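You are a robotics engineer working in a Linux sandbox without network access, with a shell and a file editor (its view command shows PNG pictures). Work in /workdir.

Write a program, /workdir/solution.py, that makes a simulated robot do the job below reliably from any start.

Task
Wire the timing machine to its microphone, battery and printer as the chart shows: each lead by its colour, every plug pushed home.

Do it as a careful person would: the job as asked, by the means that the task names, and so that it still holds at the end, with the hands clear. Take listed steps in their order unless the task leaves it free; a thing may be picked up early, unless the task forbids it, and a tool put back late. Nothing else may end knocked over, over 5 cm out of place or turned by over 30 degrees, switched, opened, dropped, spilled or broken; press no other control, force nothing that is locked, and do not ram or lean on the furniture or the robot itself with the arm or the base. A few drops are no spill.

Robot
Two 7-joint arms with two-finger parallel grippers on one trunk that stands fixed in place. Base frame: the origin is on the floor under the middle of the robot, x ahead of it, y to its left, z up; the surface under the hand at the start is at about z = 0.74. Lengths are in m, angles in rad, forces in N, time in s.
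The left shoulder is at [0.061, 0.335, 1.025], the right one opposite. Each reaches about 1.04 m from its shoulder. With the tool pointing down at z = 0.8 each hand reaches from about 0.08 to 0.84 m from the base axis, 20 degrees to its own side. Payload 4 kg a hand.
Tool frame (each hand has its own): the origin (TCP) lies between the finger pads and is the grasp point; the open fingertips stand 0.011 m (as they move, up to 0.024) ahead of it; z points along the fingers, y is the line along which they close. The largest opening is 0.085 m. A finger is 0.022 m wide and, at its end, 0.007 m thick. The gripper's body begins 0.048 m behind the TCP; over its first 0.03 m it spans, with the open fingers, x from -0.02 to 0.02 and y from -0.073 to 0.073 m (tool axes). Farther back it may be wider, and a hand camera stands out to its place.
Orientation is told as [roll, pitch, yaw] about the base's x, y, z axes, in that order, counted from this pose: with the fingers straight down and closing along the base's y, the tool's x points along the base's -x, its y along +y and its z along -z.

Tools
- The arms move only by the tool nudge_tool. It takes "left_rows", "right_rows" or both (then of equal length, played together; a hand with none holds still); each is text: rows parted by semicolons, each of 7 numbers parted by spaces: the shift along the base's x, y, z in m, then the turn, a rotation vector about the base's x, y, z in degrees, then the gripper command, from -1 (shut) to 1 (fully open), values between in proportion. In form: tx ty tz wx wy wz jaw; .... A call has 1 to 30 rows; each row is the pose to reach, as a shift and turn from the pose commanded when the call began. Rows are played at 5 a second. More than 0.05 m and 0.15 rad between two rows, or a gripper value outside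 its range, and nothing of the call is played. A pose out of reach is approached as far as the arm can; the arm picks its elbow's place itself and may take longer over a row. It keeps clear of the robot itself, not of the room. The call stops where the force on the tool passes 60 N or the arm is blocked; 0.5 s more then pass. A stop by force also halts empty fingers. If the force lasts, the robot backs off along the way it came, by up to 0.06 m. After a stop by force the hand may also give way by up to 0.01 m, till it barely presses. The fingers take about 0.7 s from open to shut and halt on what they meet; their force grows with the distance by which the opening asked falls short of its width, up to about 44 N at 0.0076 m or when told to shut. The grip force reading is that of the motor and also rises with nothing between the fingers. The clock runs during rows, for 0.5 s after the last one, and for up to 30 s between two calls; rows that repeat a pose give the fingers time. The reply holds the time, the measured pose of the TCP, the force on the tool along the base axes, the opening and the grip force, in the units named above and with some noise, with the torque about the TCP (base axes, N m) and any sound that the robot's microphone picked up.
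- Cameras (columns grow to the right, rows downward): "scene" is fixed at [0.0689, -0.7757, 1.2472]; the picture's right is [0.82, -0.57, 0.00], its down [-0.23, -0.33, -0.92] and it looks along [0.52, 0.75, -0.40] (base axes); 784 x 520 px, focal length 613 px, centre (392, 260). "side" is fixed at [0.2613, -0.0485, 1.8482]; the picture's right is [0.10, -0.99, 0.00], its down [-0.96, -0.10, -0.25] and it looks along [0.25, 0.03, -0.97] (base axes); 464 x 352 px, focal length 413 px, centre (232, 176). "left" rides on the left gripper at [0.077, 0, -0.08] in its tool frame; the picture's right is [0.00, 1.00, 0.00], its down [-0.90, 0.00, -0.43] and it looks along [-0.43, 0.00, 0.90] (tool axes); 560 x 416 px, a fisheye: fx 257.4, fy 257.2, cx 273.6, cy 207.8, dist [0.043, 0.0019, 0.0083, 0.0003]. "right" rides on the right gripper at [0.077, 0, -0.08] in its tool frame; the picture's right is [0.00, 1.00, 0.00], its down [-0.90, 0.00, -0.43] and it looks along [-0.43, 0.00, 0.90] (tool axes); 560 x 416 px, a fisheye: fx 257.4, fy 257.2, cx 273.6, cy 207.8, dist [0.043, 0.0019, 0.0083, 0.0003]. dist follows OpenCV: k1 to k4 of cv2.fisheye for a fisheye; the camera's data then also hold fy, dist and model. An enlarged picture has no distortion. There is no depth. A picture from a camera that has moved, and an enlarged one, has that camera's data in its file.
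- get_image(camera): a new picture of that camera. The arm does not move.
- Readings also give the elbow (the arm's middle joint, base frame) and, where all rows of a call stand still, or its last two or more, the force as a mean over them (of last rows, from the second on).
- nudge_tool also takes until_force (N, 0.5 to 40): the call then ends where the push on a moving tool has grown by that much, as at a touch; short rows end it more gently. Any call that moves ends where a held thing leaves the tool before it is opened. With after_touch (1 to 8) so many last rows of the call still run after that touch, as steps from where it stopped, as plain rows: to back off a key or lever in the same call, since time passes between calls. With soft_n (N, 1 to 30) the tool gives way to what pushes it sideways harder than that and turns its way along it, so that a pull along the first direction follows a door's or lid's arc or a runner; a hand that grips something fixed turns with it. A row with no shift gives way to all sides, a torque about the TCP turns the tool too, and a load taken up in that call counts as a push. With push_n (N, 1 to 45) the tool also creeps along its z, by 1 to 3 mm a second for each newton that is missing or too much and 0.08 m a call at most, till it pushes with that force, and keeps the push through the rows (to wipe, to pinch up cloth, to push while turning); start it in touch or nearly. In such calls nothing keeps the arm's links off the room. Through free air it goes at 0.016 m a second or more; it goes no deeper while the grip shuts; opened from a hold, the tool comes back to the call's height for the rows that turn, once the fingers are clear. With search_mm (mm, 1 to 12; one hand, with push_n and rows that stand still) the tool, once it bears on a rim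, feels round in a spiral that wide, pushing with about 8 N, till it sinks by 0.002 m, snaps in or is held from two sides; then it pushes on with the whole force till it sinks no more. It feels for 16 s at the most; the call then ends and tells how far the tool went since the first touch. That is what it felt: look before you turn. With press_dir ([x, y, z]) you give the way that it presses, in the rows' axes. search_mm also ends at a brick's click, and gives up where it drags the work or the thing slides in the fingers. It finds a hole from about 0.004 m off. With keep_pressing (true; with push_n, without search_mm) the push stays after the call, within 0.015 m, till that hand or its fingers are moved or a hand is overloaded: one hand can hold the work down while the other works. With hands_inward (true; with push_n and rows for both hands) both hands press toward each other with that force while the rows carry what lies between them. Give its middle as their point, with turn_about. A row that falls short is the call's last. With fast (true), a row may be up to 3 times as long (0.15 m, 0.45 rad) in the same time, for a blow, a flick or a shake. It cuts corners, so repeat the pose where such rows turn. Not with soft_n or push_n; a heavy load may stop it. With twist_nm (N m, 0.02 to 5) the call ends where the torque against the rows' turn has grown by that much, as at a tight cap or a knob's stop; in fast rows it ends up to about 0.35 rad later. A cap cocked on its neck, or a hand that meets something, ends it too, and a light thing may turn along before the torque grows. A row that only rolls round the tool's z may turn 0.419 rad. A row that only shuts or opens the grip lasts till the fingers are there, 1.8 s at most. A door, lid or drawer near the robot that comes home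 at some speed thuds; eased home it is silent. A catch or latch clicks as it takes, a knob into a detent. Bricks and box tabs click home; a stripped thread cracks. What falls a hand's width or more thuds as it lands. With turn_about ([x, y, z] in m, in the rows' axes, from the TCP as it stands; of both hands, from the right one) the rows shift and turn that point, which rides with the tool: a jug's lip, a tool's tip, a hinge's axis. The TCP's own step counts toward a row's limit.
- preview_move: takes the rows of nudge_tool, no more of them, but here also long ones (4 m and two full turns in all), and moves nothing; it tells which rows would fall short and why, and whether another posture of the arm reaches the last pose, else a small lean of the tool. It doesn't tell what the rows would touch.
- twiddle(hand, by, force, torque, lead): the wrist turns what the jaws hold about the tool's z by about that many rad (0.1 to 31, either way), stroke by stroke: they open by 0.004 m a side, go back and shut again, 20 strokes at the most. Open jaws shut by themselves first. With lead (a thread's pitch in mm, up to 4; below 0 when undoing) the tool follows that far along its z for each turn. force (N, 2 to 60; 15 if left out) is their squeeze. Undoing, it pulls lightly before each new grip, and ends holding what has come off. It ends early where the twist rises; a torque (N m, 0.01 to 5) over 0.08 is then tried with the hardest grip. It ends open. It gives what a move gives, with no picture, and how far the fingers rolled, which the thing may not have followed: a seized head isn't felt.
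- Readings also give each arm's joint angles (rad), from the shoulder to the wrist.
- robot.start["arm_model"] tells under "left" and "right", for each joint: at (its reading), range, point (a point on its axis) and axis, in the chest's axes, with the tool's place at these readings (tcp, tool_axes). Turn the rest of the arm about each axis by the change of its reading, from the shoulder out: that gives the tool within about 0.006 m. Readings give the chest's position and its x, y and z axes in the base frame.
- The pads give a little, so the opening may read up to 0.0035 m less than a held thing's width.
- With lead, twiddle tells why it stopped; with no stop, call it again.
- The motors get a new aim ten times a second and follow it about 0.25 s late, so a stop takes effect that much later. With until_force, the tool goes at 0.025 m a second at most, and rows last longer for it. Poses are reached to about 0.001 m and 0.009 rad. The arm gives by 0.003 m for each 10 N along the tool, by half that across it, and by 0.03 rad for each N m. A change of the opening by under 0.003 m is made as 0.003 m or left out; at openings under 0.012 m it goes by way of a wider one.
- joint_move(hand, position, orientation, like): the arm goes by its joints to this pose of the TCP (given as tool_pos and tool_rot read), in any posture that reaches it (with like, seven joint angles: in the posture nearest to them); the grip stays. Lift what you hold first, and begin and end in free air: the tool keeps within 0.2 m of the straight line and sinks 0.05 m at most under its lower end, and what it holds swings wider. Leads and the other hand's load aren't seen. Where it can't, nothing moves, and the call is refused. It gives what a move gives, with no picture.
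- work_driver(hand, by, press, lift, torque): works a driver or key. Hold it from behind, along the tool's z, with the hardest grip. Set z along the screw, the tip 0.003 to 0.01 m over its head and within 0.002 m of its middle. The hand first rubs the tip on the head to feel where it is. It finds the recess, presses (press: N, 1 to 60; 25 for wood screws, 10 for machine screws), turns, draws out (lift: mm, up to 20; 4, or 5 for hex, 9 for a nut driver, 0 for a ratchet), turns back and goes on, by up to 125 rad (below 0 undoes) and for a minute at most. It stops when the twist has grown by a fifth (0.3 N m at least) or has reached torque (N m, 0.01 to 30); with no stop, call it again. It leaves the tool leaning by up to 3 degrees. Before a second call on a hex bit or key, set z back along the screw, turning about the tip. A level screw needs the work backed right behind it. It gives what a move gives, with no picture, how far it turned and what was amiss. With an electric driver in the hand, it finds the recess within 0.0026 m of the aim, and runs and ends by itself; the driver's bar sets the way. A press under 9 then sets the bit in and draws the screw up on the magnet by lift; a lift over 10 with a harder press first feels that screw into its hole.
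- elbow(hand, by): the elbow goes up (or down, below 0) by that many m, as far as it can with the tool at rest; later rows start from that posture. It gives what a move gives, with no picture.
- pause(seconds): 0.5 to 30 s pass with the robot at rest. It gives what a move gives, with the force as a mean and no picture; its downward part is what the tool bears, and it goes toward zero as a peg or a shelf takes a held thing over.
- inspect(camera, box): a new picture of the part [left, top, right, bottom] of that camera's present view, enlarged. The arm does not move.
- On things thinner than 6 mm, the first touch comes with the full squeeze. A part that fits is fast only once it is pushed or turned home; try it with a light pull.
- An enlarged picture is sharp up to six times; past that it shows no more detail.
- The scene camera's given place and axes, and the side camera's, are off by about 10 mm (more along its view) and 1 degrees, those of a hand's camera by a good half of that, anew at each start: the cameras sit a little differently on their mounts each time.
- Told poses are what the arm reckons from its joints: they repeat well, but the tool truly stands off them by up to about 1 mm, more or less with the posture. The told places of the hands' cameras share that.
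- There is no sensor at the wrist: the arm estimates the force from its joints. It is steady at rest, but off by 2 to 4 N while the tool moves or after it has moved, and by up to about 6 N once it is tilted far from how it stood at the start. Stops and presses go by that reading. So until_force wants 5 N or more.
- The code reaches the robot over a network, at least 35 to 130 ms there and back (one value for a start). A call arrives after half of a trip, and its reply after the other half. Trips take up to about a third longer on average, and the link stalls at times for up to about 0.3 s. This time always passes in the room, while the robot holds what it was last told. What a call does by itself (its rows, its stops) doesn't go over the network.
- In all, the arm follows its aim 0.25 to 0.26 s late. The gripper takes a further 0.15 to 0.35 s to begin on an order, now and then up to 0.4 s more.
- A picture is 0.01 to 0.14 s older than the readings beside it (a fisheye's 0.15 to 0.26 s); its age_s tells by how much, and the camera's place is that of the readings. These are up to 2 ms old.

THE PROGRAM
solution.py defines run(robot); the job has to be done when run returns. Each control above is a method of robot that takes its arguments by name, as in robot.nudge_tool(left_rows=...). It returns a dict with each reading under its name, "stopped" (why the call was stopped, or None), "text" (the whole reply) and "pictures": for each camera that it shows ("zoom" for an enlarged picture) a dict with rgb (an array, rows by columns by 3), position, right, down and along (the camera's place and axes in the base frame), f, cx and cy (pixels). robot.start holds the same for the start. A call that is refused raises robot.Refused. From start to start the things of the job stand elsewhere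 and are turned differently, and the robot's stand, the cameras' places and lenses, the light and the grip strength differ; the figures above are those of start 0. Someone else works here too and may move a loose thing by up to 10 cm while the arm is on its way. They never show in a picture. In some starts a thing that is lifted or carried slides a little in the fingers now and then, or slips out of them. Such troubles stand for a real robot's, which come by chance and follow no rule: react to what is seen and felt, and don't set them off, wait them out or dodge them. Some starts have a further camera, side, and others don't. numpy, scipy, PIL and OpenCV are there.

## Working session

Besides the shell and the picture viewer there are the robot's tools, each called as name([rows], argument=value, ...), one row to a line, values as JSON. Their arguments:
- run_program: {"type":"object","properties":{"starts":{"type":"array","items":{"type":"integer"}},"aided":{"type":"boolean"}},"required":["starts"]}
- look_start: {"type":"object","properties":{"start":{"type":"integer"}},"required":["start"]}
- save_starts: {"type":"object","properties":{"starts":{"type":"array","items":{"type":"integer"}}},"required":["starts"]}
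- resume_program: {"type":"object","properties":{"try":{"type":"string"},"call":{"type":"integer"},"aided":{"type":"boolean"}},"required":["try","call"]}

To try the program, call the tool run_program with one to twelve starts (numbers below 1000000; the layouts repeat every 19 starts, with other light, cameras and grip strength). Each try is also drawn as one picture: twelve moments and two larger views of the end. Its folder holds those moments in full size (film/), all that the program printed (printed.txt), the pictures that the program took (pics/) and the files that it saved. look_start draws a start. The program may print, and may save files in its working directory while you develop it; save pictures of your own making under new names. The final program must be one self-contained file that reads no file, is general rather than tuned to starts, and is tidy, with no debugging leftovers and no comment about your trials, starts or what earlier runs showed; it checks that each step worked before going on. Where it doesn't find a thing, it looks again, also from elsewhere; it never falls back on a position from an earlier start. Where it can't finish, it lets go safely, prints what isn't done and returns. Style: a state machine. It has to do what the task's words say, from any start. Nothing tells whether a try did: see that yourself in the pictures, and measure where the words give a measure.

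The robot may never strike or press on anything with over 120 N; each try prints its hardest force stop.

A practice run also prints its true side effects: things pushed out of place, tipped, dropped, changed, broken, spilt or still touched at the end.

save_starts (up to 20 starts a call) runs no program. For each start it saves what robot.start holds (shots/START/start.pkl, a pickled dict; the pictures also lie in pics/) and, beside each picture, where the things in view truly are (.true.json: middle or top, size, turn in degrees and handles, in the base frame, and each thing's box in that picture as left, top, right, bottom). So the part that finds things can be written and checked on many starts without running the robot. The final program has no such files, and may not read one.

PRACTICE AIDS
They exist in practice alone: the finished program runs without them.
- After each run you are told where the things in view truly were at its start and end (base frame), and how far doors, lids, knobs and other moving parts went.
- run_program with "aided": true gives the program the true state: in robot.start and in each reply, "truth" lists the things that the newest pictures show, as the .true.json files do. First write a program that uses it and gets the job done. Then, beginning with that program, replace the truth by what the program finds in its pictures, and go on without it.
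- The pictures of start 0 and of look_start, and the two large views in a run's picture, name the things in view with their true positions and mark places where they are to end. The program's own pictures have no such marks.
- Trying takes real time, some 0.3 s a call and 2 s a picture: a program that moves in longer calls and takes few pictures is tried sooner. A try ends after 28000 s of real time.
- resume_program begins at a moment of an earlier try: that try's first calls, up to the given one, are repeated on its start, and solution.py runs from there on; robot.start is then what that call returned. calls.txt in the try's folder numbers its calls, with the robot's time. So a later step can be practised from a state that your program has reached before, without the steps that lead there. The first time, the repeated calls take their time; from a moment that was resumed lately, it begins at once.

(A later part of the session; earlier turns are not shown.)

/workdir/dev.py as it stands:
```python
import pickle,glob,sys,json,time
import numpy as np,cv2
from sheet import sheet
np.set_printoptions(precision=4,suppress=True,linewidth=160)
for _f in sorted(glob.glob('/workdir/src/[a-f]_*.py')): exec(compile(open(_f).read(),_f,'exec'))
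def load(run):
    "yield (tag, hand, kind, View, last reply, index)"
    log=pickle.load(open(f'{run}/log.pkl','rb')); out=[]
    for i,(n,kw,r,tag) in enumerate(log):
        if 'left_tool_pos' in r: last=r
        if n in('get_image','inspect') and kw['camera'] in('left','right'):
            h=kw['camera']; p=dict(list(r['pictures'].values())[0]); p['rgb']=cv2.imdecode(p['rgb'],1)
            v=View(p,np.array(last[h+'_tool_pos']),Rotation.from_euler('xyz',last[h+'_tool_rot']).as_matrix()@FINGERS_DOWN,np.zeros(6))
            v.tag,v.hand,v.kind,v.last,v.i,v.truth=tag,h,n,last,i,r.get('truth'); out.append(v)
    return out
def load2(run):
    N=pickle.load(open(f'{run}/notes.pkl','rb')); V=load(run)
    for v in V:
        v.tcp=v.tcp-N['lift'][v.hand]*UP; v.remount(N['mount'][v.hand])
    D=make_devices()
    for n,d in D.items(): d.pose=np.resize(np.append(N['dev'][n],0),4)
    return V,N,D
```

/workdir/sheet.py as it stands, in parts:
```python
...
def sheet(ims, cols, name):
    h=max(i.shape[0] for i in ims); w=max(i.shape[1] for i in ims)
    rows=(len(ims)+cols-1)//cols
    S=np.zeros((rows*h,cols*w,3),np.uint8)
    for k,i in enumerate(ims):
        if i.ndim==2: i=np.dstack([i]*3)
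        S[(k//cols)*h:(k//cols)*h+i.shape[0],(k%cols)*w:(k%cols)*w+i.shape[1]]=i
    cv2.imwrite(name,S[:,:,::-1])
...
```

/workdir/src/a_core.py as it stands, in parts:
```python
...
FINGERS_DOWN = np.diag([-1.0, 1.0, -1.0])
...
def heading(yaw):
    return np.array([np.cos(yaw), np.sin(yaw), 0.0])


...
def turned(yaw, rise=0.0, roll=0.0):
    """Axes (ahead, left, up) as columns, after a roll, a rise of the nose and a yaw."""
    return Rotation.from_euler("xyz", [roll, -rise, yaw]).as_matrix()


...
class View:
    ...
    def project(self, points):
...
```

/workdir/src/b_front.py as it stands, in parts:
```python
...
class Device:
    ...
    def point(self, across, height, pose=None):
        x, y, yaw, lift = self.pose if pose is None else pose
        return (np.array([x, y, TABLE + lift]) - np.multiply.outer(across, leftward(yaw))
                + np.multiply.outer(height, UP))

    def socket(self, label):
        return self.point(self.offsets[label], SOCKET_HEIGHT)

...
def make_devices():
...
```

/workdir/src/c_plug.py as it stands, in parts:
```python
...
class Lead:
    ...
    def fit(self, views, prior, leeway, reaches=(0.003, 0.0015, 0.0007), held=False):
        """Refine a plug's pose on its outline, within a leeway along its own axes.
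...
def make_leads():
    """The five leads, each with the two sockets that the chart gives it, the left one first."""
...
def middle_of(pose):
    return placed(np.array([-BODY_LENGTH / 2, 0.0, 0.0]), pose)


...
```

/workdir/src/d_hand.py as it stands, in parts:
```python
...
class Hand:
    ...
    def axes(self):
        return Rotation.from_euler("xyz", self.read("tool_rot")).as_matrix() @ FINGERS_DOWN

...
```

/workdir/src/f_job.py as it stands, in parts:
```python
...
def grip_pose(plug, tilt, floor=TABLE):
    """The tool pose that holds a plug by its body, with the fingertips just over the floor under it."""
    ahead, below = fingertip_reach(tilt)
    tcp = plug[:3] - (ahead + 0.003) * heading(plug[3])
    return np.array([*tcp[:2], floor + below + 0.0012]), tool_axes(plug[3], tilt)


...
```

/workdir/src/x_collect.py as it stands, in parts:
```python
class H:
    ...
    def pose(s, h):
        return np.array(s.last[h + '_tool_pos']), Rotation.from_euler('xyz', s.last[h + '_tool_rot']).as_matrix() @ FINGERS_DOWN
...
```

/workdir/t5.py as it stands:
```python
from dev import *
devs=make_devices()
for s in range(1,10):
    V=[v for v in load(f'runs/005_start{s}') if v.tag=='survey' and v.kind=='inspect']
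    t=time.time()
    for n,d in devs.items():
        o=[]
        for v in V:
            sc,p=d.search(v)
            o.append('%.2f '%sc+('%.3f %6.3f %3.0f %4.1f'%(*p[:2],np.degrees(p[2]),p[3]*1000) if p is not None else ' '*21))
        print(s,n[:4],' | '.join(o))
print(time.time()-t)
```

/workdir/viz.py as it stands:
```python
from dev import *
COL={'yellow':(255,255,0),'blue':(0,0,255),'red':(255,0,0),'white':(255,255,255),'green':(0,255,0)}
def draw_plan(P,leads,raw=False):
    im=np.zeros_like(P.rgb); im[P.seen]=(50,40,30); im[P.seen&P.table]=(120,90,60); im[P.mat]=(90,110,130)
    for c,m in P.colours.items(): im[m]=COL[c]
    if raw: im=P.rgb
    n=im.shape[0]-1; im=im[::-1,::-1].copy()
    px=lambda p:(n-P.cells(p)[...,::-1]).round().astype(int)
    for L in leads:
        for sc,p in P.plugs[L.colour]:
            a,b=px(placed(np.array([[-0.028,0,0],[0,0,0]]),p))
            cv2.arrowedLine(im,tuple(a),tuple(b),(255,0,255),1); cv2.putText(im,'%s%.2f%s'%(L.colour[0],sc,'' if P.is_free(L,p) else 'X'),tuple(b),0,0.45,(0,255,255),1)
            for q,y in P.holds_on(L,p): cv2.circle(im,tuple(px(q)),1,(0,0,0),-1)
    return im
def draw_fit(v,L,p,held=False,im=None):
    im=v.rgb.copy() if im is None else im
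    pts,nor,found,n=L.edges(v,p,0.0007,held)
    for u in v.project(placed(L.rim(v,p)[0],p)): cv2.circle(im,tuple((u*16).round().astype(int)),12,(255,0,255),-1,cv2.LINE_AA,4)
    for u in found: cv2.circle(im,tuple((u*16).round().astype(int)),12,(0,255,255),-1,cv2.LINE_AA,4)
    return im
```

run_program(starts=[10,11,12,13,14,15,16,17,18])

```text
start 10: the program ran to its end; ended at 60 s after 31 calls; force stops 0; side effects: none; picture: runs/009_start10/film.png
truly, at the start (base frame, m): yellow lead middle [0.443, 0.278, 0.743]; yellow plug middle [0.546, 0.332, 0.746], turned -84.0 degrees; yellow plug middle [0.555, 0.248, 0.746], turned -84.0 degrees; blue lead middle [0.392, 0.107, 0.743]; blue plug middle [0.5, 0.144, 0.746], turned -93.0 degrees; blue plug middle [0.496, 0.06, 0.746], turned -93.0 degrees; red lead middle [0.385, -0.085, 0.744]; red plug middle [0.465, -0.009, 0.746], turned -64.0 degrees; red plug middle [0.492, -0.067, 0.746], turned -62.0 degrees; white lead middle [0.403, -0.163, 0.743]; white plug middle [0.512, -0.151, 0.745], turned -107.0 degrees; white plug middle [0.493, -0.23, 0.745], turned -105.0 degrees; green lead middle [0.307, -0.166, 0.742]; green plug middle [0.418, -0.162, 0.746], turned -105.0 degrees; green plug middle [0.391, -0.243, 0.746], turned -116.0 degrees; battery pack middle [0.627, -0.144, 0.775], turned -84.0 degrees
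truly, at the end (base frame, m): yellow lead middle [0.443, 0.278, 0.743]; yellow plug middle [0.546, 0.332, 0.746], turned -84.0 degrees; yellow plug middle [0.555, 0.248, 0.746], turned -84.0 degrees; blue lead middle [0.392, 0.107, 0.743]; blue plug middle [0.5, 0.144, 0.746], turned -93.0 degrees; blue plug middle [0.496, 0.06, 0.746], turned -93.0 degrees; red lead middle [0.385, -0.085, 0.744]; red plug middle [0.465, -0.009, 0.746], turned -64.0 degrees; red plug middle [0.492, -0.067, 0.746], turned -62.0 degrees; white lead middle [0.403, -0.163, 0.743]; white plug middle [0.512, -0.151, 0.745], turned -107.0 degrees; white plug middle [0.493, -0.23, 0.745], turned -105.0 degrees; green lead middle [0.307, -0.166, 0.742]; green plug middle [0.418, -0.162, 0.746], turned -105.0 degrees; green plug middle [0.391, -0.243, 0.746], turned -116.0 degrees; timing machine middle [0.644, 0.045, 0.811], turned -83.0 degrees
LAYOUT True [[0.61, 0.223, 0.074], [0.591, 0.036, 0.123], [0.56, -0.149, 0.093], [0.576, -0.285, -0.038]]

start 11: the program ran to its end; ended at 47 s after 19 calls; force stops 0; side effects: none; picture: runs/009_start11/film.png
truly, at the start (base frame, m): yellow lead middle [0.351, 0.3, 0.743]; yellow plug middle [0.434, 0.381, 0.746], turned -67.0 degrees; yellow plug middle [0.467, 0.304, 0.746], turned -67.0 degrees; blue lead middle [0.349, 0.158, 0.743]; blue plug middle [0.463, 0.157, 0.746], turned -112.0 degrees; blue plug middle [0.431, 0.079, 0.746], turned -112.0 degrees; red lead middle [0.396, 0.097, 0.744]; red plug middle [0.508, 0.106, 0.746], turned -107.0 degrees; red plug middle [0.483, 0.026, 0.746], turned -107.0 degrees; white lead middle [0.37, -0.111, 0.744]; white plug middle [0.445, -0.028, 0.745],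 turned -64.0 degrees; white plug middle [0.482, -0.103, 0.745], turned -64.0 degrees; green lead middle [0.315, -0.2, 0.743]; green plug middle [0.421, -0.163, 0.746], turned -95.0 degrees; green plug middle [0.417, -0.246, 0.746], turned -94.0 degrees; timing machine middle [0.612, 0.132, 0.811], turned -95.0 degrees
truly, at the end (base frame, m): yellow lead middle [0.351, 0.3, 0.743]; yellow plug middle [0.434, 0.381, 0.746], turned -67.0 degrees; yellow plug middle [0.467, 0.304, 0.746], turned -67.0 degrees; blue lead middle [0.349, 0.158, 0.743]; blue plug middle [0.463, 0.157, 0.746], turned -112.0 degrees; blue plug middle [0.431, 0.079, 0.746], turned -112.0 degrees; red lead middle [0.396, 0.097, 0.744]; red plug middle [0.508, 0.106, 0.746], turned -107.0 degrees; red plug middle [0.483, 0.026, 0.746], turned -107.0 degrees; white lead middle [0.37, -0.111, 0.744]; white plug middle [0.445, -0.028, 0.745], turned -64.0 degrees; white plug middle [0.482, -0.103, 0.745], turned -64.0 degrees; green lead middle [0.315, -0.2, 0.743]; green plug middle [0.421, -0.163, 0.746], turned -95.0 degrees; green plug middle [0.417, -0.246, 0.746], turned -94.0 degrees; timing machine middle [0.612, 0.132, 0.811], turned -95.0 degrees
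LAYOUT True [[0.594, 0.315, 0.133], [0.548, 0.137, -0.114], [0.572, -0.055, -0.07], [0.583, -0.203, -0.11]]

start 12: the program ran to its end; ended at 55 s after 29 calls; force stops 0; side effects: none; picture: runs/009_start12/film.png
truly, at the start (base frame, m): yellow lead middle [0.372, 0.36, 0.743]; yellow plug middle [0.488, 0.367, 0.746], turned -108.0 degrees; yellow plug middle [0.462, 0.287, 0.746], turned -108.0 degrees; blue lead middle [0.361, 0.176, 0.743]; blue plug middle [0.475, 0.18, 0.746], turned -110.0 degrees; blue plug middle [0.447, 0.101, 0.746], turned -110.0 degrees; red lead middle [0.407, 0.079, 0.744]; red plug middle [0.515, 0.075, 0.746], turned -112.0 degrees; red plug middle [0.484, -0.003, 0.746], turned -112.0 degrees; white lead middle [0.302, 0.005, 0.742]; white plug middle [0.414, 0.003, 0.745], turned -113.0 degrees; white plug middle [0.381, -0.074, 0.745], turned -113.0 degrees; green lead middle [0.333, -0.243, 0.743]; green plug middle [0.445, -0.231, 0.746], turned -106.0 degrees; green plug middle [0.422, -0.311, 0.746], turned -106.0 degrees; timing machine middle [0.632, 0.102, 0.811], turned -87.0 degrees
truly, at the end (base frame, m): yellow lead middle [0.372, 0.36, 0.743]; yellow plug middle [0.488, 0.367, 0.746], turned -108.0 degrees; yellow plug middle [0.462, 0.287, 0.746], turned -108.0 degrees; blue lead middle [0.361, 0.176, 0.743]; blue plug middle [0.475, 0.18, 0.746], turned -110.0 degrees; blue plug middle [0.447, 0.101, 0.746], turned -110.0 degrees; red lead middle [0.407, 0.079, 0.744]; red plug middle [0.515, 0.075, 0.746], turned -112.0 degrees; red plug middle [0.484, -0.003, 0.746], turned -112.0 degrees; white lead middle [0.302, 0.005, 0.742]; white plug middle [0.414, 0.003,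 0.745], turned -113.0 degrees; white plug middle [0.381, -0.074, 0.745], turned -113.0 degrees; green lead middle [0.333, -0.243, 0.743]; green plug middle [0.445, -0.231, 0.746], turned -106.0 degrees; green plug middle [0.422, -0.311, 0.746], turned -106.0 degrees; timing machine middle [0.632, 0.102, 0.811], turned -87.0 degrees
LAYOUT True [[0.605, 0.295, -0.001], [0.573, 0.107, 0.054], [0.571, -0.095, 0.001], [0.56, -0.225, -0.066]]

start 13: the program ran to its end; ended at 36 s after 19 calls; force stops 0; side effects: none; picture: runs/009_start13/film.png
truly, at the start (base frame, m): yellow lead middle [0.396, 0.37, 0.743]; yellow plug middle [0.511, 0.355, 0.746], turned -119.0 degrees; yellow plug middle [0.471, 0.281, 0.746], turned -119.0 degrees; blue lead middle [0.439, 0.26, 0.743]; blue plug middle [0.553, 0.262, 0.746], turned -111.0 degrees; blue plug middle [0.523, 0.183, 0.746], turned -111.0 degrees; red lead middle [0.472, 0.051, 0.743]; red plug middle [0.575, 0.096, 0.746], turned -88.0 degrees; red plug middle [0.578, 0.013, 0.746], turned -88.0 degrees; white lead middle [0.474, -0.109, 0.743]; white plug middle [0.558, -0.036, 0.745], turned -71.0 degrees; white plug middle [0.585, -0.115, 0.745], turned -71.0 degrees; green lead middle [0.472, -0.228, 0.743]; green plug middle [0.564, -0.163, 0.746], turned -77.0 degrees; green plug middle [0.583, -0.245, 0.746], turned -77.0 degrees; timing machine middle [0.69, 0.145, 0.811], turned -80.0 degrees
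truly, at the end (base frame, m): yellow lead middle [0.396, 0.37, 0.743]; yellow plug middle [0.511, 0.355, 0.746], turned -119.0 degrees; yellow plug middle [0.471, 0.281, 0.746], turned -119.0 degrees; blue lead middle [0.439, 0.26, 0.743]; blue plug middle [0.553, 0.262, 0.746], turned -111.0 degrees; blue plug middle [0.523, 0.183, 0.746], turned -111.0 degrees; red lead middle [0.472, 0.051, 0.743]; red plug middle [0.575, 0.096, 0.746], turned -88.0 degrees; red plug middle [0.578, 0.013, 0.746], turned -88.0 degrees; white lead middle [0.474, -0.109, 0.743]; white plug middle [0.558, -0.036, 0.745], turned -71.0 degrees; white plug middle [0.585, -0.115, 0.745], turned -71.0 degrees; green lead middle [0.472, -0.228, 0.743]; green plug middle [0.564, -0.163, 0.746], turned -77.0 degrees; green plug middle [0.583, -0.245, 0.746], turned -77.0 degrees; timing machine middle [0.69, 0.145, 0.811], turned -80.0 degrees
LAYOUT True [[0.623, 0.334, -0.044], [0.638, 0.141, 0.197], [0.653, -0.037, -0.159], [0.649, -0.207, -0.015]]

start 14: the program ran to its end; ended at 38 s after 19 calls; force stops 0; side effects: none; picture: runs/009_start14/film.png
truly, at the start (base frame, m): yellow lead middle [0.448, 0.383, 0.743]; yellow plug middle [0.56, 0.351, 0.746], turned -127.0 degrees; yellow plug middle [0.509, 0.284, 0.746], turned -127.0 degrees; blue lead middle [0.437, 0.158, 0.743]; blue plug middle [0.544, 0.198, 0.746], turned -91.0 degrees; blue plug middle [0.542, 0.114, 0.746], turned -91.0 degrees; red lead middle [0.403, 0.118, 0.744]; red plug middle [0.509, 0.151, 0.746], turned -94.0 degrees; red plug middle [0.504, 0.066, 0.746], turned -97.0 degrees; white lead middle [0.447, -0.122, 0.743]; white plug middle [0.549, -0.076, 0.745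], turned -88.0 degrees; white plug middle [0.552, -0.16, 0.745], turned -88.0 degrees; green lead middle [0.319, -0.154, 0.737]; green plug middle [0.43, -0.137, 0.746], turned -103.0 degrees; green plug middle [0.41, -0.218, 0.746], turned -104.0 degrees; battery pack middle [0.696, -0.105, 0.775], turned -92.0 degrees
truly, at the end (base frame, m): yellow lead middle [0.448, 0.383, 0.743]; yellow plug middle [0.56, 0.351, 0.746], turned -127.0 degrees; yellow plug middle [0.509, 0.284, 0.746], turned -127.0 degrees; blue lead middle [0.437, 0.158, 0.743]; blue plug middle [0.544, 0.198, 0.746], turned -91.0 degrees; blue plug middle [0.542, 0.114, 0.746], turned -91.0 degrees; red lead middle [0.403, 0.118, 0.744]; red plug middle [0.509, 0.151, 0.746], turned -94.0 degrees; red plug middle [0.504, 0.066, 0.746], turned -97.0 degrees; white lead middle [0.447, -0.122, 0.743]; white plug middle [0.549, -0.076, 0.745], turned -88.0 degrees; white plug middle [0.552, -0.16, 0.745], turned -88.0 degrees; green lead middle [0.319, -0.154, 0.737]; green plug middle [0.43, -0.137, 0.746], turned -103.0 degrees; green plug middle [0.41, -0.218, 0.746], turned -104.0 degrees; timing machine middle [0.682, 0.098, 0.811], turned -86.0 degrees
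LAYOUT True [[0.647, 0.278, 0.524], [0.622, 0.097, 0.068], [0.633, -0.101, -0.044], [0.644, -0.237, -0.101]]

start 15: the program ran to its end; ended at 36 s after 19 calls; force stops 0; side effects: none; picture: runs/009_start15/film.png
truly, at the start (base frame, m): yellow lead middle [0.368, 0.367, 0.743]; yellow plug middle [0.466, 0.429, 0.746], turned -79.0 degrees; yellow plug middle [0.482, 0.346, 0.746], turned -79.0 degrees; blue lead middle [0.378, 0.131, 0.743]; blue plug middle [0.493, 0.142, 0.746], turned -105.0 degrees; blue plug middle [0.468, 0.062, 0.746], turned -106.0 degrees; red lead middle [0.285, 0.16, 0.743]; red plug middle [0.398, 0.198, 0.746], turned -92.0 degrees; red plug middle [0.379, 0.115, 0.746], turned -88.0 degrees; white lead middle [0.239, 0.082, 0.742]; white plug middle [0.337, 0.068, 0.745], turned -125.0 degrees; white plug middle [0.322, -0.005, 0.745], turned -120.0 degrees; green lead middle [0.313, -0.259, 0.743]; green plug middle [0.382, -0.17, 0.746], turned -61.0 degrees; green plug middle [0.424, -0.244, 0.746], turned -60.0 degrees; microphone stand middle [0.609, 0.335, 0.797], turned -95.0 degrees
truly, at the end (base frame, m): yellow lead middle [0.368, 0.367, 0.743]; yellow plug middle [0.466, 0.429, 0.746], turned -79.0 degrees; yellow plug middle [0.482, 0.346, 0.746], turned -79.0 degrees; blue lead middle [0.378, 0.131, 0.743]; blue plug middle [0.493, 0.142, 0.746], turned -105.0 degrees; blue plug middle [0.468, 0.062, 0.746], turned -106.0 degrees; red lead middle [0.285, 0.16, 0.743]; red plug middle [0.398, 0.198, 0.746], turned -92.0 degrees; red plug middle [0.379, 0.115, 0.746], turned -88.0 degrees; white lead middle [0.239, 0.082, 0.742]; white plug middle [0.337, 0.068, 0.745],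 turned -125.0 degrees; white plug middle [0.322, -0.005, 0.745], turned -120.0 degrees; green lead middle [0.313, -0.259, 0.743]; green plug middle [0.382, -0.17, 0.746], turned -61.0 degrees; green plug middle [0.424, -0.244, 0.746], turned -60.0 degrees; timing machine middle [0.616, 0.146, 0.811], turned -85.0 degrees
LAYOUT True [[0.561, 0.343, -0.104], [0.568, 0.144, 0.078], [0.542, -0.051, 0.089], [0.526, -0.184, -0.306]]

start 16: the program ran to its end; ended at 34 s after 19 calls; force stops 0; side effects: none; picture: runs/009_start16/film.png
truly, at the start (base frame, m): yellow lead middle [0.491, 0.249, 0.743]; yellow plug middle [0.556, 0.345, 0.746], turned -55.0 degrees; yellow plug middle [0.603, 0.276, 0.746], turned -55.0 degrees; blue lead middle [0.472, 0.174, 0.744]; blue plug middle [0.58, 0.21, 0.747], turned -94.0 degrees; blue plug middle [0.575, 0.125, 0.746], turned -93.0 degrees; red lead middle [0.488, 0.016, 0.743]; red plug middle [0.597, 0.042, 0.746], turned -98.0 degrees; red plug middle [0.585, -0.041, 0.746], turned -98.0 degrees; white lead middle [0.487, -0.024, 0.744]; white plug middle [0.594, 0.008, 0.745], turned -96.0 degrees; white plug middle [0.586, -0.076, 0.745], turned -96.0 degrees; green lead middle [0.426, -0.184, 0.743]; green plug middle [0.527, -0.135, 0.746], turned -86.0 degrees; green plug middle [0.533, -0.218, 0.746], turned -86.0 degrees; microphone stand middle [0.724, 0.291, 0.797], turned -76.0 degrees
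truly, at the end (base frame, m): yellow lead middle [0.491, 0.249, 0.743]; yellow plug middle [0.556, 0.345, 0.746], turned -55.0 degrees; yellow plug middle [0.603, 0.276, 0.746], turned -55.0 degrees; blue lead middle [0.472, 0.174, 0.744]; blue plug middle [0.58, 0.21, 0.747], turned -94.0 degrees; blue plug middle [0.575, 0.125, 0.746], turned -93.0 degrees; red lead middle [0.488, 0.016, 0.743]; red plug middle [0.597, 0.042, 0.746], turned -98.0 degrees; red plug middle [0.585, -0.041, 0.746], turned -98.0 degrees; white lead middle [0.487, -0.024, 0.744]; white plug middle [0.594, 0.008, 0.745], turned -96.0 degrees; white plug middle [0.586, -0.076, 0.745], turned -96.0 degrees; green lead middle [0.426, -0.184, 0.743]; green plug middle [0.527, -0.135, 0.746], turned -86.0 degrees; green plug middle [0.533, -0.218, 0.746], turned -86.0 degrees; timing machine middle [0.709, 0.086, 0.811], turned -93.0 degrees
LAYOUT True [[0.666, 0.28, 0.262], [0.653, 0.093, -0.041], [0.677, -0.094, 0.009], [0.702, -0.247, -0.321]]

start 17: the program ran to its end; ended at 39 s after 19 calls; force stops 0; side effects: none; picture: runs/009_start17/film.png
truly, at the start (base frame, m): yellow lead middle [0.37, 0.229, 0.743]; yellow plug middle [0.432, 0.323, 0.746], turned -51.0 degrees; yellow plug middle [0.485, 0.258, 0.746], turned -51.0 degrees; blue lead middle [0.311, 0.142, 0.743]; blue plug middle [0.414, 0.19, 0.746], turned -80.0 degrees; blue plug middle [0.418, 0.118, 0.746], turned -83.0 degrees; red lead middle [0.345, 0.044, 0.743]; red plug middle [0.455, 0.064, 0.746], turned -100.0 degrees; red plug middle [0.438, -0.018, 0.746], turned -100.0 degrees; white lead middle [0.283, -0.144, 0.742]; white plug middle [0.368, -0.072, 0.745], turned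 -72.0 degrees; white plug middle [0.394, -0.152, 0.745], turned -72.0 degrees; green lead middle [0.334, -0.252, 0.743]; green plug middle [0.438, -0.208, 0.746], turned -89.0 degrees; green plug middle [0.439, -0.292, 0.746], turned -89.0 degrees; battery pack middle [0.561, -0.094, 0.775], turned -86.0 degrees
truly, at the end (base frame, m): yellow lead middle [0.37, 0.229, 0.743]; yellow plug middle [0.432, 0.323, 0.746], turned -51.0 degrees; yellow plug middle [0.485, 0.258, 0.746], turned -51.0 degrees; blue lead middle [0.311, 0.142, 0.743]; blue plug middle [0.414, 0.19, 0.746], turned -80.0 degrees; blue plug middle [0.418, 0.118, 0.746], turned -83.0 degrees; red lead middle [0.345, 0.044, 0.743]; red plug middle [0.455, 0.064, 0.746], turned -100.0 degrees; red plug middle [0.438, -0.018, 0.746], turned -100.0 degrees; white lead middle [0.283, -0.144, 0.742]; white plug middle [0.368, -0.072, 0.745], turned -72.0 degrees; white plug middle [0.394, -0.152, 0.745], turned -72.0 degrees; green lead middle [0.334, -0.252, 0.743]; green plug middle [0.438, -0.208, 0.746], turned -89.0 degrees; green plug middle [0.439, -0.292, 0.746], turned -89.0 degrees; timing machine middle [0.566, 0.094, 0.811], turned -93.0 degrees
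LAYOUT True [[0.565, 0.275, 0.033], [0.516, 0.097, -0.056], [0.499, -0.099, 0.067], [0.559, -0.238, -0.073]]

start 18: the program ran to its end; ended at 46 s after 19 calls; force stops 0; side effects: none; picture: runs/009_start18/film.png
truly, at the start (base frame, m): yellow lead middle [0.338, 0.336, 0.743]; yellow plug middle [0.446, 0.38, 0.746], turned -89.0 degrees; yellow plug middle [0.447, 0.296, 0.746], turned -89.0 degrees; blue lead middle [0.36, 0.161, 0.743]; blue plug middle [0.459, 0.218, 0.746], turned -81.0 degrees; blue plug middle [0.471, 0.135, 0.746], turned -81.0 degrees; red lead middle [0.378, 0.062, 0.743]; red plug middle [0.484, 0.1, 0.746], turned -92.0 degrees; red plug middle [0.481, 0.016, 0.746], turned -92.0 degrees; white lead middle [0.394, -0.052, 0.743]; white plug middle [0.505, -0.033, 0.745], turned -103.0 degrees; white plug middle [0.487, -0.115, 0.745], turned -103.0 degrees; green lead middle [0.309, -0.117, 0.742]; green plug middle [0.418, -0.142, 0.746], turned -125.0 degrees; green plug middle [0.37, -0.21, 0.746], turned -125.0 degrees; timing machine middle [0.657, 0.143, 0.811], turned -85.0 degrees
truly, at the end (base frame, m): yellow lead middle [0.338, 0.336, 0.743]; yellow plug middle [0.446, 0.38, 0.746], turned -89.0 degrees; yellow plug middle [0.447, 0.296, 0.746], turned -89.0 degrees; blue lead middle [0.36, 0.161, 0.743]; blue plug middle [0.459, 0.218, 0.746], turned -81.0 degrees; blue plug middle [0.471, 0.135, 0.746], turned -81.0 degrees; red lead middle [0.378, 0.062, 0.743]; red plug middle [0.484, 0.1, 0.746], turned -92.0 degrees; red plug middle [0.481, 0.016, 0.746], turned -92.0 degrees; white lead middle [0.394, -0.052, 0.743]; white plug middle [0.505, -0.033, 0.745], turned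 -103.0 degrees; white plug middle [0.487, -0.115, 0.745], turned -103.0 degrees; green lead middle [0.309, -0.117, 0.742]; green plug middle [0.418, -0.142, 0.746], turned -125.0 degrees; green plug middle [0.37, -0.21, 0.746], turned -125.0 degrees; timing machine middle [0.657, 0.143, 0.811], turned -85.0 degrees
LAYOUT True [[0.64, 0.324, 0.233], [0.607, 0.142, 0.108], [0.564, -0.048, 0.09], [0.572, -0.198, 0.058]]
```

```bash
cd /workdir; cat runs/009_start10/dbg.txt | grep -v search | cut -c1-1500; python t5.py | awk -F'|' '{print}' | cut -c1-125
```

```text
28 [0.333 0.389 1.34 ] [ 0.296 -0.472  1.343] [-0.176  0.74  -1.306  1.56   1.061  1.286  1.876] [-0.501  0.726 -1.443  1.7    1.063  1.234  1.995]
29 right hand would fall short: row 17, 18, 19 (row 17: the arm would meet the other arm; short by 0.009 m and 0.0 rad; no clear posture reaches the last pose from here; it does with the tool turned by [0.175, 0.192, 0.07] rad about the base axes)
30 every row is in reach
31 right hand would fall short: row 24, 25, 26 (row 24: joint 4 at its end (1 is at the shoulder); short by 0.008 m and 0.0 rad; no clear posture reaches the last pose from here; it does with the tool turned by [0.209, -0.157, -0.035] rad about the base axes)
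1 micr 0.98 0.549  0.344  -2  2.6 | 0.00                       | 0.00                       | 0.00                      
1 timi 0.97 0.571  0.152   5  0.1 | 0.96 0.568  0.152   5  1.9 | 0.00                       | 0.88 0.577  0.153   6 -6.9
1 batt 0.00                       | 0.94 0.581 -0.034  -2 -0.1 | 0.94 0.588 -0.033  -2 -7.8 | 0.93 0.587 -0.033  -2 -5.8
1 prin 0.00                       | 0.00                       | 0.96 0.574 -0.186   0 -6.8 | 0.96 0.573 -0.186  -0 -5.3
2 micr 0.97 0.486  0.376  -3 -7.2 | 0.00                       | 0.00                       | 0.00                      
2 timi 0.96 0.480  0.190   1 -4.8 | 0.95 0.481  0.190   1 -7.1 | 0.00                       | 0.00                      
2 batt 0.00                       | 0.92 0.486  0.004  -5 -4.7 | 0.00                       | 0.93 0.491 -0.006  -6 -0.5
2 prin 0.00                       | 0.00                       | 0.00                       | 0.95 0.465 -0.158 -15 -3.2
3 micr 0.96 0.617  0.388   4 -6.9 | 0.66 0.608  0.381   1 -1.1 | 0.00                       | 0.00                      
3 timi 0.95 0.636  0.198  -1 -7.1 | 0.95 0.635  0.198  -1 -7.3 | 0.00                       | 0.85 0.637  0.198  -1 -3.5
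3 batt 0.00                       | 0.91 0.624 -0.000   1 -7.6 | 0.92 0.623 -0.001   1 -2.9 | 0.92 0.624 -0.001   1 -2.1
3 prin 0.57 0.649  0.195  -1 -15.1 | 0.79 0.603 -0.131  -4 -3.3 | 0.95 0.607 -0.136  -6 -2.4 | 0.95 0.608 -0.136  -6 -1.1
4 micr 0.96 0.566  0.329   4 -2.5 | 0.72 0.561  0.326   2 -0.5 | 0.00                       | 0.00                      
4 timi 0.94 0.556  0.138   0  1.7 | 0.96 0.557  0.137   0 -1.8 | 0.00                       | 0.89 0.563  0.143   0  1.5
4 batt 0.00                       | 0.92 0.567 -0.040   1  2.1 | 0.90 0.575 -0.035   1  0.3 | 0.92 0.573 -0.037   1  5.2
4 prin 0.00                       | 0.54 0.566  0.139  -1 -8.6 | 0.96 0.582 -0.188   9  4.6 | 0.96 0.580 -0.187   9  8.8
5 micr 0.97 0.646  0.320   4  5.3 | 0.95 0.646  0.322   4  3.1 | 0.00                       | 0.00                      
5 timi 0.95 0.646  0.137  -4  7.6 | 0.95 0.646  0.137  -4  5.6 | 0.00                       | 0.94 0.644  0.142  -5 -3.3
5 batt 0.00                       | 0.92 0.620 -0.051  -1  7.2 | 0.92 0.619 -0.046  -3 -3.3 | 0.91 0.621 -0.044  -3 -6.3
5 prin 0.56 0.663  0.130  -5 -1.5 | 0.56 0.661  0.138  -6 -2.5 | 0.95 0.636 -0.192   4 -6.5 | 0.94 0.639 -0.193   4 -9.7
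6 micr 0.96 0.527  0.185   2 -6.0 | 0.96 0.526  0.185   2 -5.4 | 0.00                       | 0.75 0.533  0.177   2  2.0
6 timi 0.00                       | 0.94 0.557 -0.003  -9 -6.0 | 0.72 0.567 -0.007  -8 -3.0 | 0.96 0.565 -0.010  -8  0.8
6 batt 0.00                       | 0.00                       | 0.92 0.530 -0.201  -6  1.2 | 0.92 0.527 -0.200  -6  5.1
6 prin 0.00                       | 0.58 0.567 -0.008  -9 -14.4 | 0.96 0.550 -0.347   1  4.1 | 0.00                      
7 micr 0.93 0.503  0.377  10  1.8 | 0.00                       | 0.00                       | 0.00                      
7 timi 0.97 0.491  0.199   2  2.6 | 0.95 0.492  0.198   2  1.3 | 0.00                       | 0.00                      
7 batt 0.00                       | 0.93 0.533  0.006  -6  1.7 | 0.66 0.546  0.006  -6  3.7 | 0.94 0.544  0.006  -7  4.2
7 prin 0.52 0.498  0.197   1 -4.1 | 0.55 0.499  0.202   0 -6.8 | 0.96 0.557 -0.135  -4  4.1 | 0.96 0.559 -0.135  -4  1.4
8 micr 0.97 0.522  0.175   9  0.8 | 0.97 0.523  0.175   9 -1.8 | 0.00                       | 0.72 0.524  0.176   4 -1.9
8 timi 0.00                       | 0.96 0.522 -0.005  -2  0.7 | 0.64 0.529  0.003  -2 -9.0 | 0.96 0.527  0.001  -2 -6.0
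8 batt 0.00                       | 0.00                       | 0.93 0.527 -0.197   0 -5.7 | 0.92 0.525 -0.196   1 -1.3
8 prin 0.00                       | 0.54 0.528 -0.007  -3 -4.7 | 0.95 0.547 -0.330  -4 -3.3 | 0.00                      
9 micr 0.89 0.769  0.214  33  0.5 | 0.89 0.770  0.213  33 -0.2 | 0.00                       | 0.52 0.756  0.207  32 -5.6
9 timi 0.93 0.711  0.044  -5  0.5 | 0.95 0.711  0.043  -5 -0.6 | 0.88 0.696  0.037  -5 -5.3 | 0.96 0.698  0.037  -5 -5.7
9 batt 0.00                       | 0.92 0.695 -0.147   1  0.6 | 0.93 0.682 -0.154   1 -5.3 | 0.92 0.681 -0.153   1 -3.9
9 prin 0.56 0.725  0.035  -5 -7.0 | 0.56 0.726  0.041  -5 -8.1 | 0.00                       | 0.93 0.700 -0.299 -25 -5.3
19.188225507736206
```

```bash
cd /workdir; cat > layouts.py <<'E'
import numpy as np
r=np.radians
LAY={0:[[0.628,0.235,-0.049],[0.633,0.035,0.05],[0.654,-0.159,0.11],[0.658,-0.293,-0.188]],
1:[[0.559,0.339,r(-2)],[0.575,0.15,r(5)],[0.585,-0.034,r(-2)],[0.574,-0.186,0]],
2:[[0.49,0.374,r(-4)],[0.484,0.19,r(1)],[0.488,0,r(-5)],[0.465,-0.158,r(-15)]],
3:[[0.617,0.388,r(4)],[0.636,0.198,r(-1)],[0.624,0,r(1)],[0.607,-0.134,r(-6)]],
4:[[0.566,0.329,r(4)],[0.557,0.138,0],[0.567,-0.04,r(1)],[0.58,-0.188,r(9)]],
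5:[[0.646,0.32,r(4)],[0.646,0.137,r(-4)],[0.62,-0.05,r(-2)],[0.636,-0.192,r(4)]],
6:[[0.527,0.185,r(2)],[0.557,-0.003,r(-9)],[0.527,-0.195,r(-6)],[0.55,-0.347,r(1)]],
7:[[0.515,0.375,r(10)],[0.5,0.198,r(2)],[0.54,0.006,r(-6)],[0.557,-0.135,r(-4)]],
8:[[0.522,0.175,r(9)],[0.522,-0.005,r(-2)],[0.525,-0.197,0],[0.547,-0.33,r(-4)]],
9:[[0.76,0.21,r(33)],[0.70,0.042,r(-6)],[0.682,-0.152,r(1)],[0.70,-0.299,r(-25)]],
10:[[0.61, 0.223, 0.074], [0.591, 0.036, 0.123], [0.56, -0.149, 0.093], [0.576, -0.285, -0.038]],
11:[[0.594, 0.315, 0.133], [0.548, 0.137, -0.114], [0.572, -0.055, -0.07], [0.583, -0.203, -0.11]],
12:[[0.605, 0.295, -0.001], [0.573, 0.107, 0.054], [0.571, -0.095, 0.001], [0.56, -0.225, -0.066]],
13:[[0.623, 0.334, -0.044], [0.638, 0.141, 0.197], [0.653, -0.037, -0.159], [0.649, -0.207, -0.015]],
14:[[0.647, 0.278, 0.524], [0.622, 0.097, 0.068], [0.633, -0.101, -0.044], [0.644, -0.237, -0.101]],
15:[[0.553, 0.34, -0.09], [0.561, 0.141, 0.085], [0.542, -0.051, 0.089], [0.526, -0.184, -0.306]],
16:[[0.669, 0.278, 0.25], [0.653, 0.09, -0.045], [0.677, -0.094, 0.009], [0.702, -0.247, -0.321]],
17:[[0.565, 0.275, 0.033], [0.512, 0.097, -0.056], [0.5, -0.099, 0.067], [0.559, -0.238, -0.073]],
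18:[[0.64, 0.324, 0.233], [0.603, 0.139, 0.095], [0.564, -0.048, 0.09], [0.572, -0.198, 0.058]]}
E
cat > t16.py <<'E'
from dev import *
from layouts import LAY
def balls(w):
    b=[(x,0,0.016,0.008+w/4) for x in(-.004,.004)]+[(0,j*w/2,0.0,0.014) for j in(-1,1)]+[(0,j*(0.012+w/2),-0.02,0.016) for j in(-1,1)]
    b+=[(0,j*(0.032+w/4),-0.04,0.02) for j in(-1,0,1)]+[(0,y,-0.062,0.021) for y in(-.046,-.023,0,.023,.046)]
    b+=[(0,0,z,0.041) for z in(-.095,-.12)]+[(0,0,z,0.048) for z in np.arange(-.16,-.32,-.03)]+[(0.077,0,-0.08,0.03),(0.05,0,-0.1,0.02)]
    return np.array(b)
BLOCKS={'microphone':[((0,.112),.056,.07),((.037,.08),.036,.114)],'timing machine':[((0,.11),.102,.142)],'battery':[((0,.12),.056,.07)],'printer':[((0,.12),.056,.076),((.055,.112),.04,.094)]}
def bdist(d,blk,pts):
    (s0,s1),hw,h=blk; local=(pts-d.point(0.,0.))@turned(d.pose[2])
    return np.linalg.norm(np.maximum(abs(local-[(s0+s1)/2,0,h/2])-[(s1-s0)/2,hw,h/2],0),axis=-1)
D=make_devices(); leads=make_leads()
AX=[];PAR=[]
for lean in range(0,66,5):
    for bear in (range(-120,121,10) if lean else [0]):
        for spin in range(0,360,20):
            AX.append(turned(np.radians(bear),np.radians(lean))@turned(np.radians(spin))@FINGERS_DOWN); PAR.append((lean,bear,spin))
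AX=np.array(AX);PAR=np.array(PAR)
tipc=np.array([(i*.011,j*.007,.024) for i in(-1,1) for j in(-1,1)])
drop=(tipc@AX.transpose(0,2,1))[:,:,2].min(1)
HB=balls(0); off=HB[:,:3]@AX.transpose(0,2,1)
def search(lead,end,pside,tilt,lim=0.725,verbose=False):
    name,label=lead.sockets[end]; d=D[name]
    seat=np.array([*d.socket(label),d.pose[2],0]); tcp,axes=grip_pose(seat,tilt,seat[2]-lead.thickness/2)
    sh=lambda side:np.array([0.061,0.335*side,1.025])
    pl=np.linalg.norm(tcp-.31*axes[:,2]-sh(pside))
    if pl>lim: return (-1,pl)
    PB=balls(lead.width); pc=np.vstack([tcp+PB[:,:3]@axes.T-b*heading(d.pose[2]) for b in(0,0.04)]); pr=np.tile(PB[:,3],2)
    best=(-1,)
    (s0,s1),hw,h=BLOCKS[name][0]
    for blk in BLOCKS[name][:2 if name=='printer' else 1]:
      (s0,s1),hw,h=blk
      for u in np.linspace(-hw+.012,hw-.012,5):
        for s in np.linspace(s0+.014,s1-.014,5):
            c=d.point(u,h)+s*heading(d.pose[2])
            t=c-0.024*AX[:,:,2]; t[:,2]=c[2]-drop
            L=np.linalg.norm(t-.31*AX[:,:,2]-sh(-pside),axis=1); ok=np.nonzero((L<lim)&(L>.26))[0]
            if not len(ok): continue
            P=t[ok,None]+off[ok]; cl=np.full(len(ok),.03)
            for n,o in D.items():
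                for b in BLOCKS[n]:
                    g=bdist(o,b,P)-HB[:,3]
                    if o is d and b is blk: g=g[:,4:]+0.006
                    cl=np.minimum(cl,g.min(1))
            k=np.nonzero(cl>max(best[0],0))[0]
            if not len(k): continue
            g=(np.linalg.norm(P[k][:,:,None]-pc,axis=-1)-HB[:,3,None]-pr).min((1,2))
            cl=np.minimum(cl[k],g)-PAR[ok[k],0]*1e-5; i=cl.argmax()
            if cl[i]>best[0]: best=(round(cl[i],3),round(u,3),round(s,3),h,*PAR[ok[k][i]].tolist(),round(L[ok[k][i]],3))
    return tuple(float(x) for x in best)
if __name__=='__main__':
  for s,lay in LAY.items():
    for d,p in zip(D.values(),lay): d.pose=np.append(p,0)
    print(s,'blue a20',search(leads[1],0,1,r:=np.radians(20)),'a33',search(leads[1],0,1,np.radians(33)),'b33 len',round(float(search(leads[1],0,-1,np.radians(33),0)[1]),3),flush=True)
E
time python t16.py
```

```text
0 blue a20 (0.002, 0.044, 0.098, 0.07, 25.0, 30.0, 240.0, 0.71) a33 (0.007, -0.044, 0.014, 0.07, 25.0, 70.0, 100.0, 0.725) b33 len 0.668
1 blue a20 (-0.006, -0.022, 0.014, 0.07, 35.0, 90.0, 80.0, 0.722) a33 (0.005, -0.022, 0.014, 0.07, 30.0, 80.0, 100.0, 0.723) b33 len 0.722
2 blue a20 (-0.006, -0.044, 0.014, 0.07, 35.0, 90.0, 80.0, 0.719) a33 (0.007, -0.044, 0.014, 0.07, 35.0, 80.0, 80.0, 0.701) b33 len 0.736
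3 blue a20 (-0.011, 0.044, 0.035, 0.07, 40.0, 40.0, 120.0, 0.694) a33 (0.004, 0.044, 0.014, 0.07, 35.0, 50.0, 120.0, 0.701) b33 len 0.775
4 blue a20 (-0.012, -0.022, 0.014, 0.07, 40.0, 90.0, 100.0, 0.702) a33 (0.004, -0.022, 0.014, 0.07, 35.0, 90.0, 80.0, 0.719) b33 len 0.7
5 blue a20 (-0.02, 0.044, 0.014, 0.07, 35.0, 40.0, 120.0, 0.671) a33 (-0.004, 0.044, 0.014, 0.07, 30.0, 40.0, 120.0, 0.697) b33 len 0.731
6 blue a20 (0.009, -0.044, 0.014, 0.07, 15.0, -20.0, 220.0, 0.723) a33 (0.018, -0.044, 0.014, 0.07, 30.0, -20.0, 240.0, 0.704) b33 len 0.56
7 blue a20 (-0.025, -0.044, 0.014, 0.07, 40.0, 90.0, 80.0, 0.712) a33 (-0.0, -0.044, 0.014, 0.07, 40.0, 90.0, 80.0, 0.712) b33 len 0.704
8 blue a20 (0.015, -0.044, 0.014, 0.07, 45.0, -30.0, 280.0, 0.724) a33 (0.021, -0.044, 0.014, 0.07, 45.0, -30.0, 280.0, 0.724) b33 len 0.531
9 blue a20 (0.016, -0.044, 0.014, 0.07, 65.0, 0.0, 280.0, 0.707) a33 (0.02, -0.044, 0.014, 0.07, 65.0, 0.0, 280.0, 0.707) b33 len 0.692
10 blue a20 (-0.004, -0.044, 0.014, 0.07, 45.0, -10.0, 240.0, 0.723) a33 (0.01, -0.022, 0.014, 0.07, 20.0, 80.0, 100.0, 0.723) b33 len 0.63
11 blue a20 (-0.023, -0.044, 0.014, 0.07, 45.0, 90.0, 60.0, 0.71) a33 (0.001, -0.044, 0.014, 0.07, 45.0, 90.0, 100.0, 0.71) b33 len 0.691
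12 blue a20 (-0.012, -0.044, 0.014, 0.07, 40.0, 90.0, 80.0, 0.724) a33 (0.004, -0.044, 0.014, 0.07, 40.0, 90.0, 80.0, 0.724) b33 len 0.699
13 blue a20 (-0.016, -0.022, 0.014, 0.07, 40.0, 80.0, 100.0, 0.723) a33 (0.001, -0.044, 0.014, 0.07, 45.0, 80.0, 100.0, 0.721) b33 len 0.749
14 blue a20 (0.014, -0.044, 0.014, 0.07, 65.0, 0.0, 280.0, 0.716) a33 (0.017, -0.044, 0.014, 0.07, 65.0, 0.0, 280.0, 0.716) b33 len 0.656
15 blue a20 (-0.0, 0.044, 0.098, 0.07, 30.0, 20.0, 260.0, 0.714) a33 (0.006, -0.022, 0.014, 0.07, 30.0, 80.0, 80.0, 0.72) b33 len 0.73
16 blue a20 (-0.015, -0.044, 0.014, 0.07, 50.0, 10.0, 240.0, 0.712) a33 (-0.013, -0.022, 0.014, 0.07, 40.0, 80.0, 140.0, 0.721) b33 len 0.689
17 blue a20 (0.013, 0.044, 0.098, 0.07, 65.0, 100.0, 100.0, 0.713) a33 (0.013, 0.044, 0.098, 0.07, 65.0, 100.0, 100.0, 0.713) b33 len 0.657
18 blue a20 (-0.026, -0.044, 0.014, 0.07, 60.0, 10.0, 40.0, 0.72) a33 (-0.02, -0.044, 0.014, 0.07, 45.0, 80.0, 140.0, 0.719) b33 len 0.711
real	0m15.576s
user	0m14.953s
sys	0m0.680s
```

```bash
cd /workdir; cat > t17.py <<'E'
from t16 import *
f=lambda b:'%5s'%('%d'%(b[0]*1000) if b[0]>-1 else '-')
print('     '+' | '.join('%-10s'%(l.colour+str(e)) for l in leads for e in(0,1)))
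for s,lay in LAY.items():
    for d,p in zip(D.values(),lay): d.pose=np.append(p,0)
    print('%2d'%s,' | '.join(''.join(f(search(l,e,side,np.radians(22),0.715)) for side in(1,-1)) for l in leads for e in(0,1)),flush=True)
for s in(0,3,6,8,9,16):
    for d,p in zip(D.values(),LAY[s]): d.pose=np.append(p,0)
    print(s,search(leads[3],1,-1,np.radians(22),.715),search(leads[4],1,-1,np.radians(22),.715))
E
time python t17.py
```

```text
     yellow0    | yellow1    | blue0      | blue1      | red0       | red1       | white0     | white1     | green0     | green1    
 0    11    - |    30   30 |     2   22 |    30   30 |    30   30 |    30   30 |    30   30 |     -   22 |    30   30 |     -   27
 1    14    - |    30   30 |    -6    - |    30   30 |    30   30 |    30   30 |    30   30 |    30   22 |    30   30 |    30   30
 2     6    - |    30   30 |    -3    - |    30   30 |    30   30 |    30   30 |    30   30 |    30   28 |    30   30 |    30   30
 3    10    - |    30    - |   -10    - |    30   30 |    30   30 |    30   30 |    30   30 |    30   22 |    30   30 |    28   28
 4     4    - |    30   30 |    -8    - |    30   30 |    30   30 |    30   30 |    30   30 |    30   22 |    30   30 |    30   30
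 5     7    - |    30    - |   -17    - |    30   30 |    30   30 |    30   30 |    30   30 |    30   22 |    30   30 |     -   30
 6    21   21 |    30   30 |     9   22 |    30   30 |    30   30 |    30   30 |    30   30 |     -   22 |    30   30 |     -   30
 7     1    - |    30   30 |   -21    - |    30   30 |    30   30 |    30   30 |    30   30 |    30   22 |    30   30 |    29   29
 8     7   17 |    30   30 |    14   22 |    30   30 |    30   30 |    30   30 |    30   30 |     -   22 |    30   30 |     -   26
 9   -28    - |    30   30 |    17    - |    30   30 |    30   30 |    30   26 |    30   30 |     -    7 |    30   30 |     -   22
10     4   17 |    30   30 |    -7   22 |    30   30 |    30   30 |    30   30 |    30   30 |    30   22 |    30   30 |     -   30
11     2    - |    30   30 |   -19    - |    30   30 |    30   30 |    30   30 |    30   30 |    30   22 |    30   30 |    30   30
12     2    - |    30   30 |   -19    - |    30   30 |    30   30 |    30   30 |    30   30 |    30   22 |    30   30 |    26   25
13     8    - |    30   30 |   -15    - |    30   30 |    30   30 |    30   30 |    30   30 |    30   22 |    30   30 |     -   30
14   -19    - |    30   30 |     4   22 |    30   30 |    30   30 |    30   30 |    30   30 |    30   22 |    30   30 |     -   27
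15    13    - |    30   30 |     2    - |    30   30 |    30   30 |    30   30 |    30   30 |    30   22 |    30   30 |    30   30
16   -12    - |    30   30 |   -15    - |    30   30 |    30   30 |    30   30 |    30   30 |     -   22 |    30   30 |     -   24
17    13    - |    30   30 |    13   22 |    30   30 |    30   30 |    30   30 |    30   30 |    30   22 |    30   30 |    30   30
18   -23    - |    30   30 |   -29    - |    30   30 |    30   30 |    30   30 |    30   30 |    30   22 |    30   30 |    30   30
0 (0.022, -0.014, 0.098, 0.094, 50.0, -60.0, 220.0, 0.702) (0.027, -0.044, 0.014, 0.076, 30.0, -70.0, 280.0, 0.713)
3 (0.022, 0.028, 0.098, 0.094, 45.0, -90.0, 40.0, 0.698) (0.028, -0.044, 0.014, 0.076, 15.0, -90.0, 280.0, 0.669)
6 (0.022, 0.028, 0.098, 0.094, 45.0, -70.0, 140.0, 0.704) (0.03, -0.044, 0.014, 0.076, 25.0, -90.0, 300.0, 0.713)
8 (0.022, 0.028, 0.098, 0.094, 45.0, -70.0, 140.0, 0.694) (0.026, -0.044, 0.014, 0.076, 20.0, -80.0, 280.0, 0.71)
9 (0.007, -0.028, 0.091, 0.094, 60.0, -60.0, 200.0, 0.71) (0.022, -0.028, 0.076, 0.094, 55.0, -60.0, 220.0, 0.709)
16 (0.022, -0.028, 0.098, 0.094, 55.0, -60.0, 220.0, 0.7) (0.024, -0.044, 0.014, 0.076, 35.0, -70.0, 280.0, 0.708)
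real	6m19.103s
user	5m39.557s
sys	0m38.152s
```

```bash
cd /workdir; cat > t18.py <<'E'
from viz import *
V,N,D=load2('runs/008_start0'); VI={v.i:v for v in V}; L={l.colour:l for l in make_leads()}
ims=[];seen=set()
for f in N['fits']:
    if f[0]=='fit' and f[2] in('two views','closed') and f[1]<700:
        v=VI[f[1]]; l=L[f[8]]; p=f[9].copy()
        if (l.colour,f[2]) in seen or l.colour=='green': continue
        seen.add((l.colour,f[2])); r=p[4]; p[4]=0
        p,sh=l.fit([v],p,np.array([.002,.002,.0003,.05,.0005]),held=f[10])
        print(f[1],f[2],l.colour,round(r,3),sh)
        im=draw_fit(v,l,p,f[10]); c=v.project(middle_of(p)).astype(int)
        ims.append(np.pad(im,((200,200),(200,200),(0,0)))[c[1]+10:c[1]+390,c[0]+10:c[0]+390][::-1,::-1])
sheet(ims,4,'v/a.png')
E
python t18.py; grep check runs/008_start0/dbg.txt | cut -c1-150
```

```text
86 two views yellow 0.051 0.8760330578512396
91 closed yellow -0.029 0.9782608695652174
150 two views blue -0.055 1.0
155 closed blue -0.032 0.7887323943661971
303 two views red 0.093 0.9
308 closed red 0.057 0.8055555555555556
393 two views white -0.032 1.0
398 closed white -0.02 1.0
4018 check blue 1 [-0.932  0.547 -0.248] [-0.033 -0.03 ] 0.9695
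4019 check red 0 [-0.708  0.121 -0.08 ] [ 0.005 -0.008] 0.9182
```

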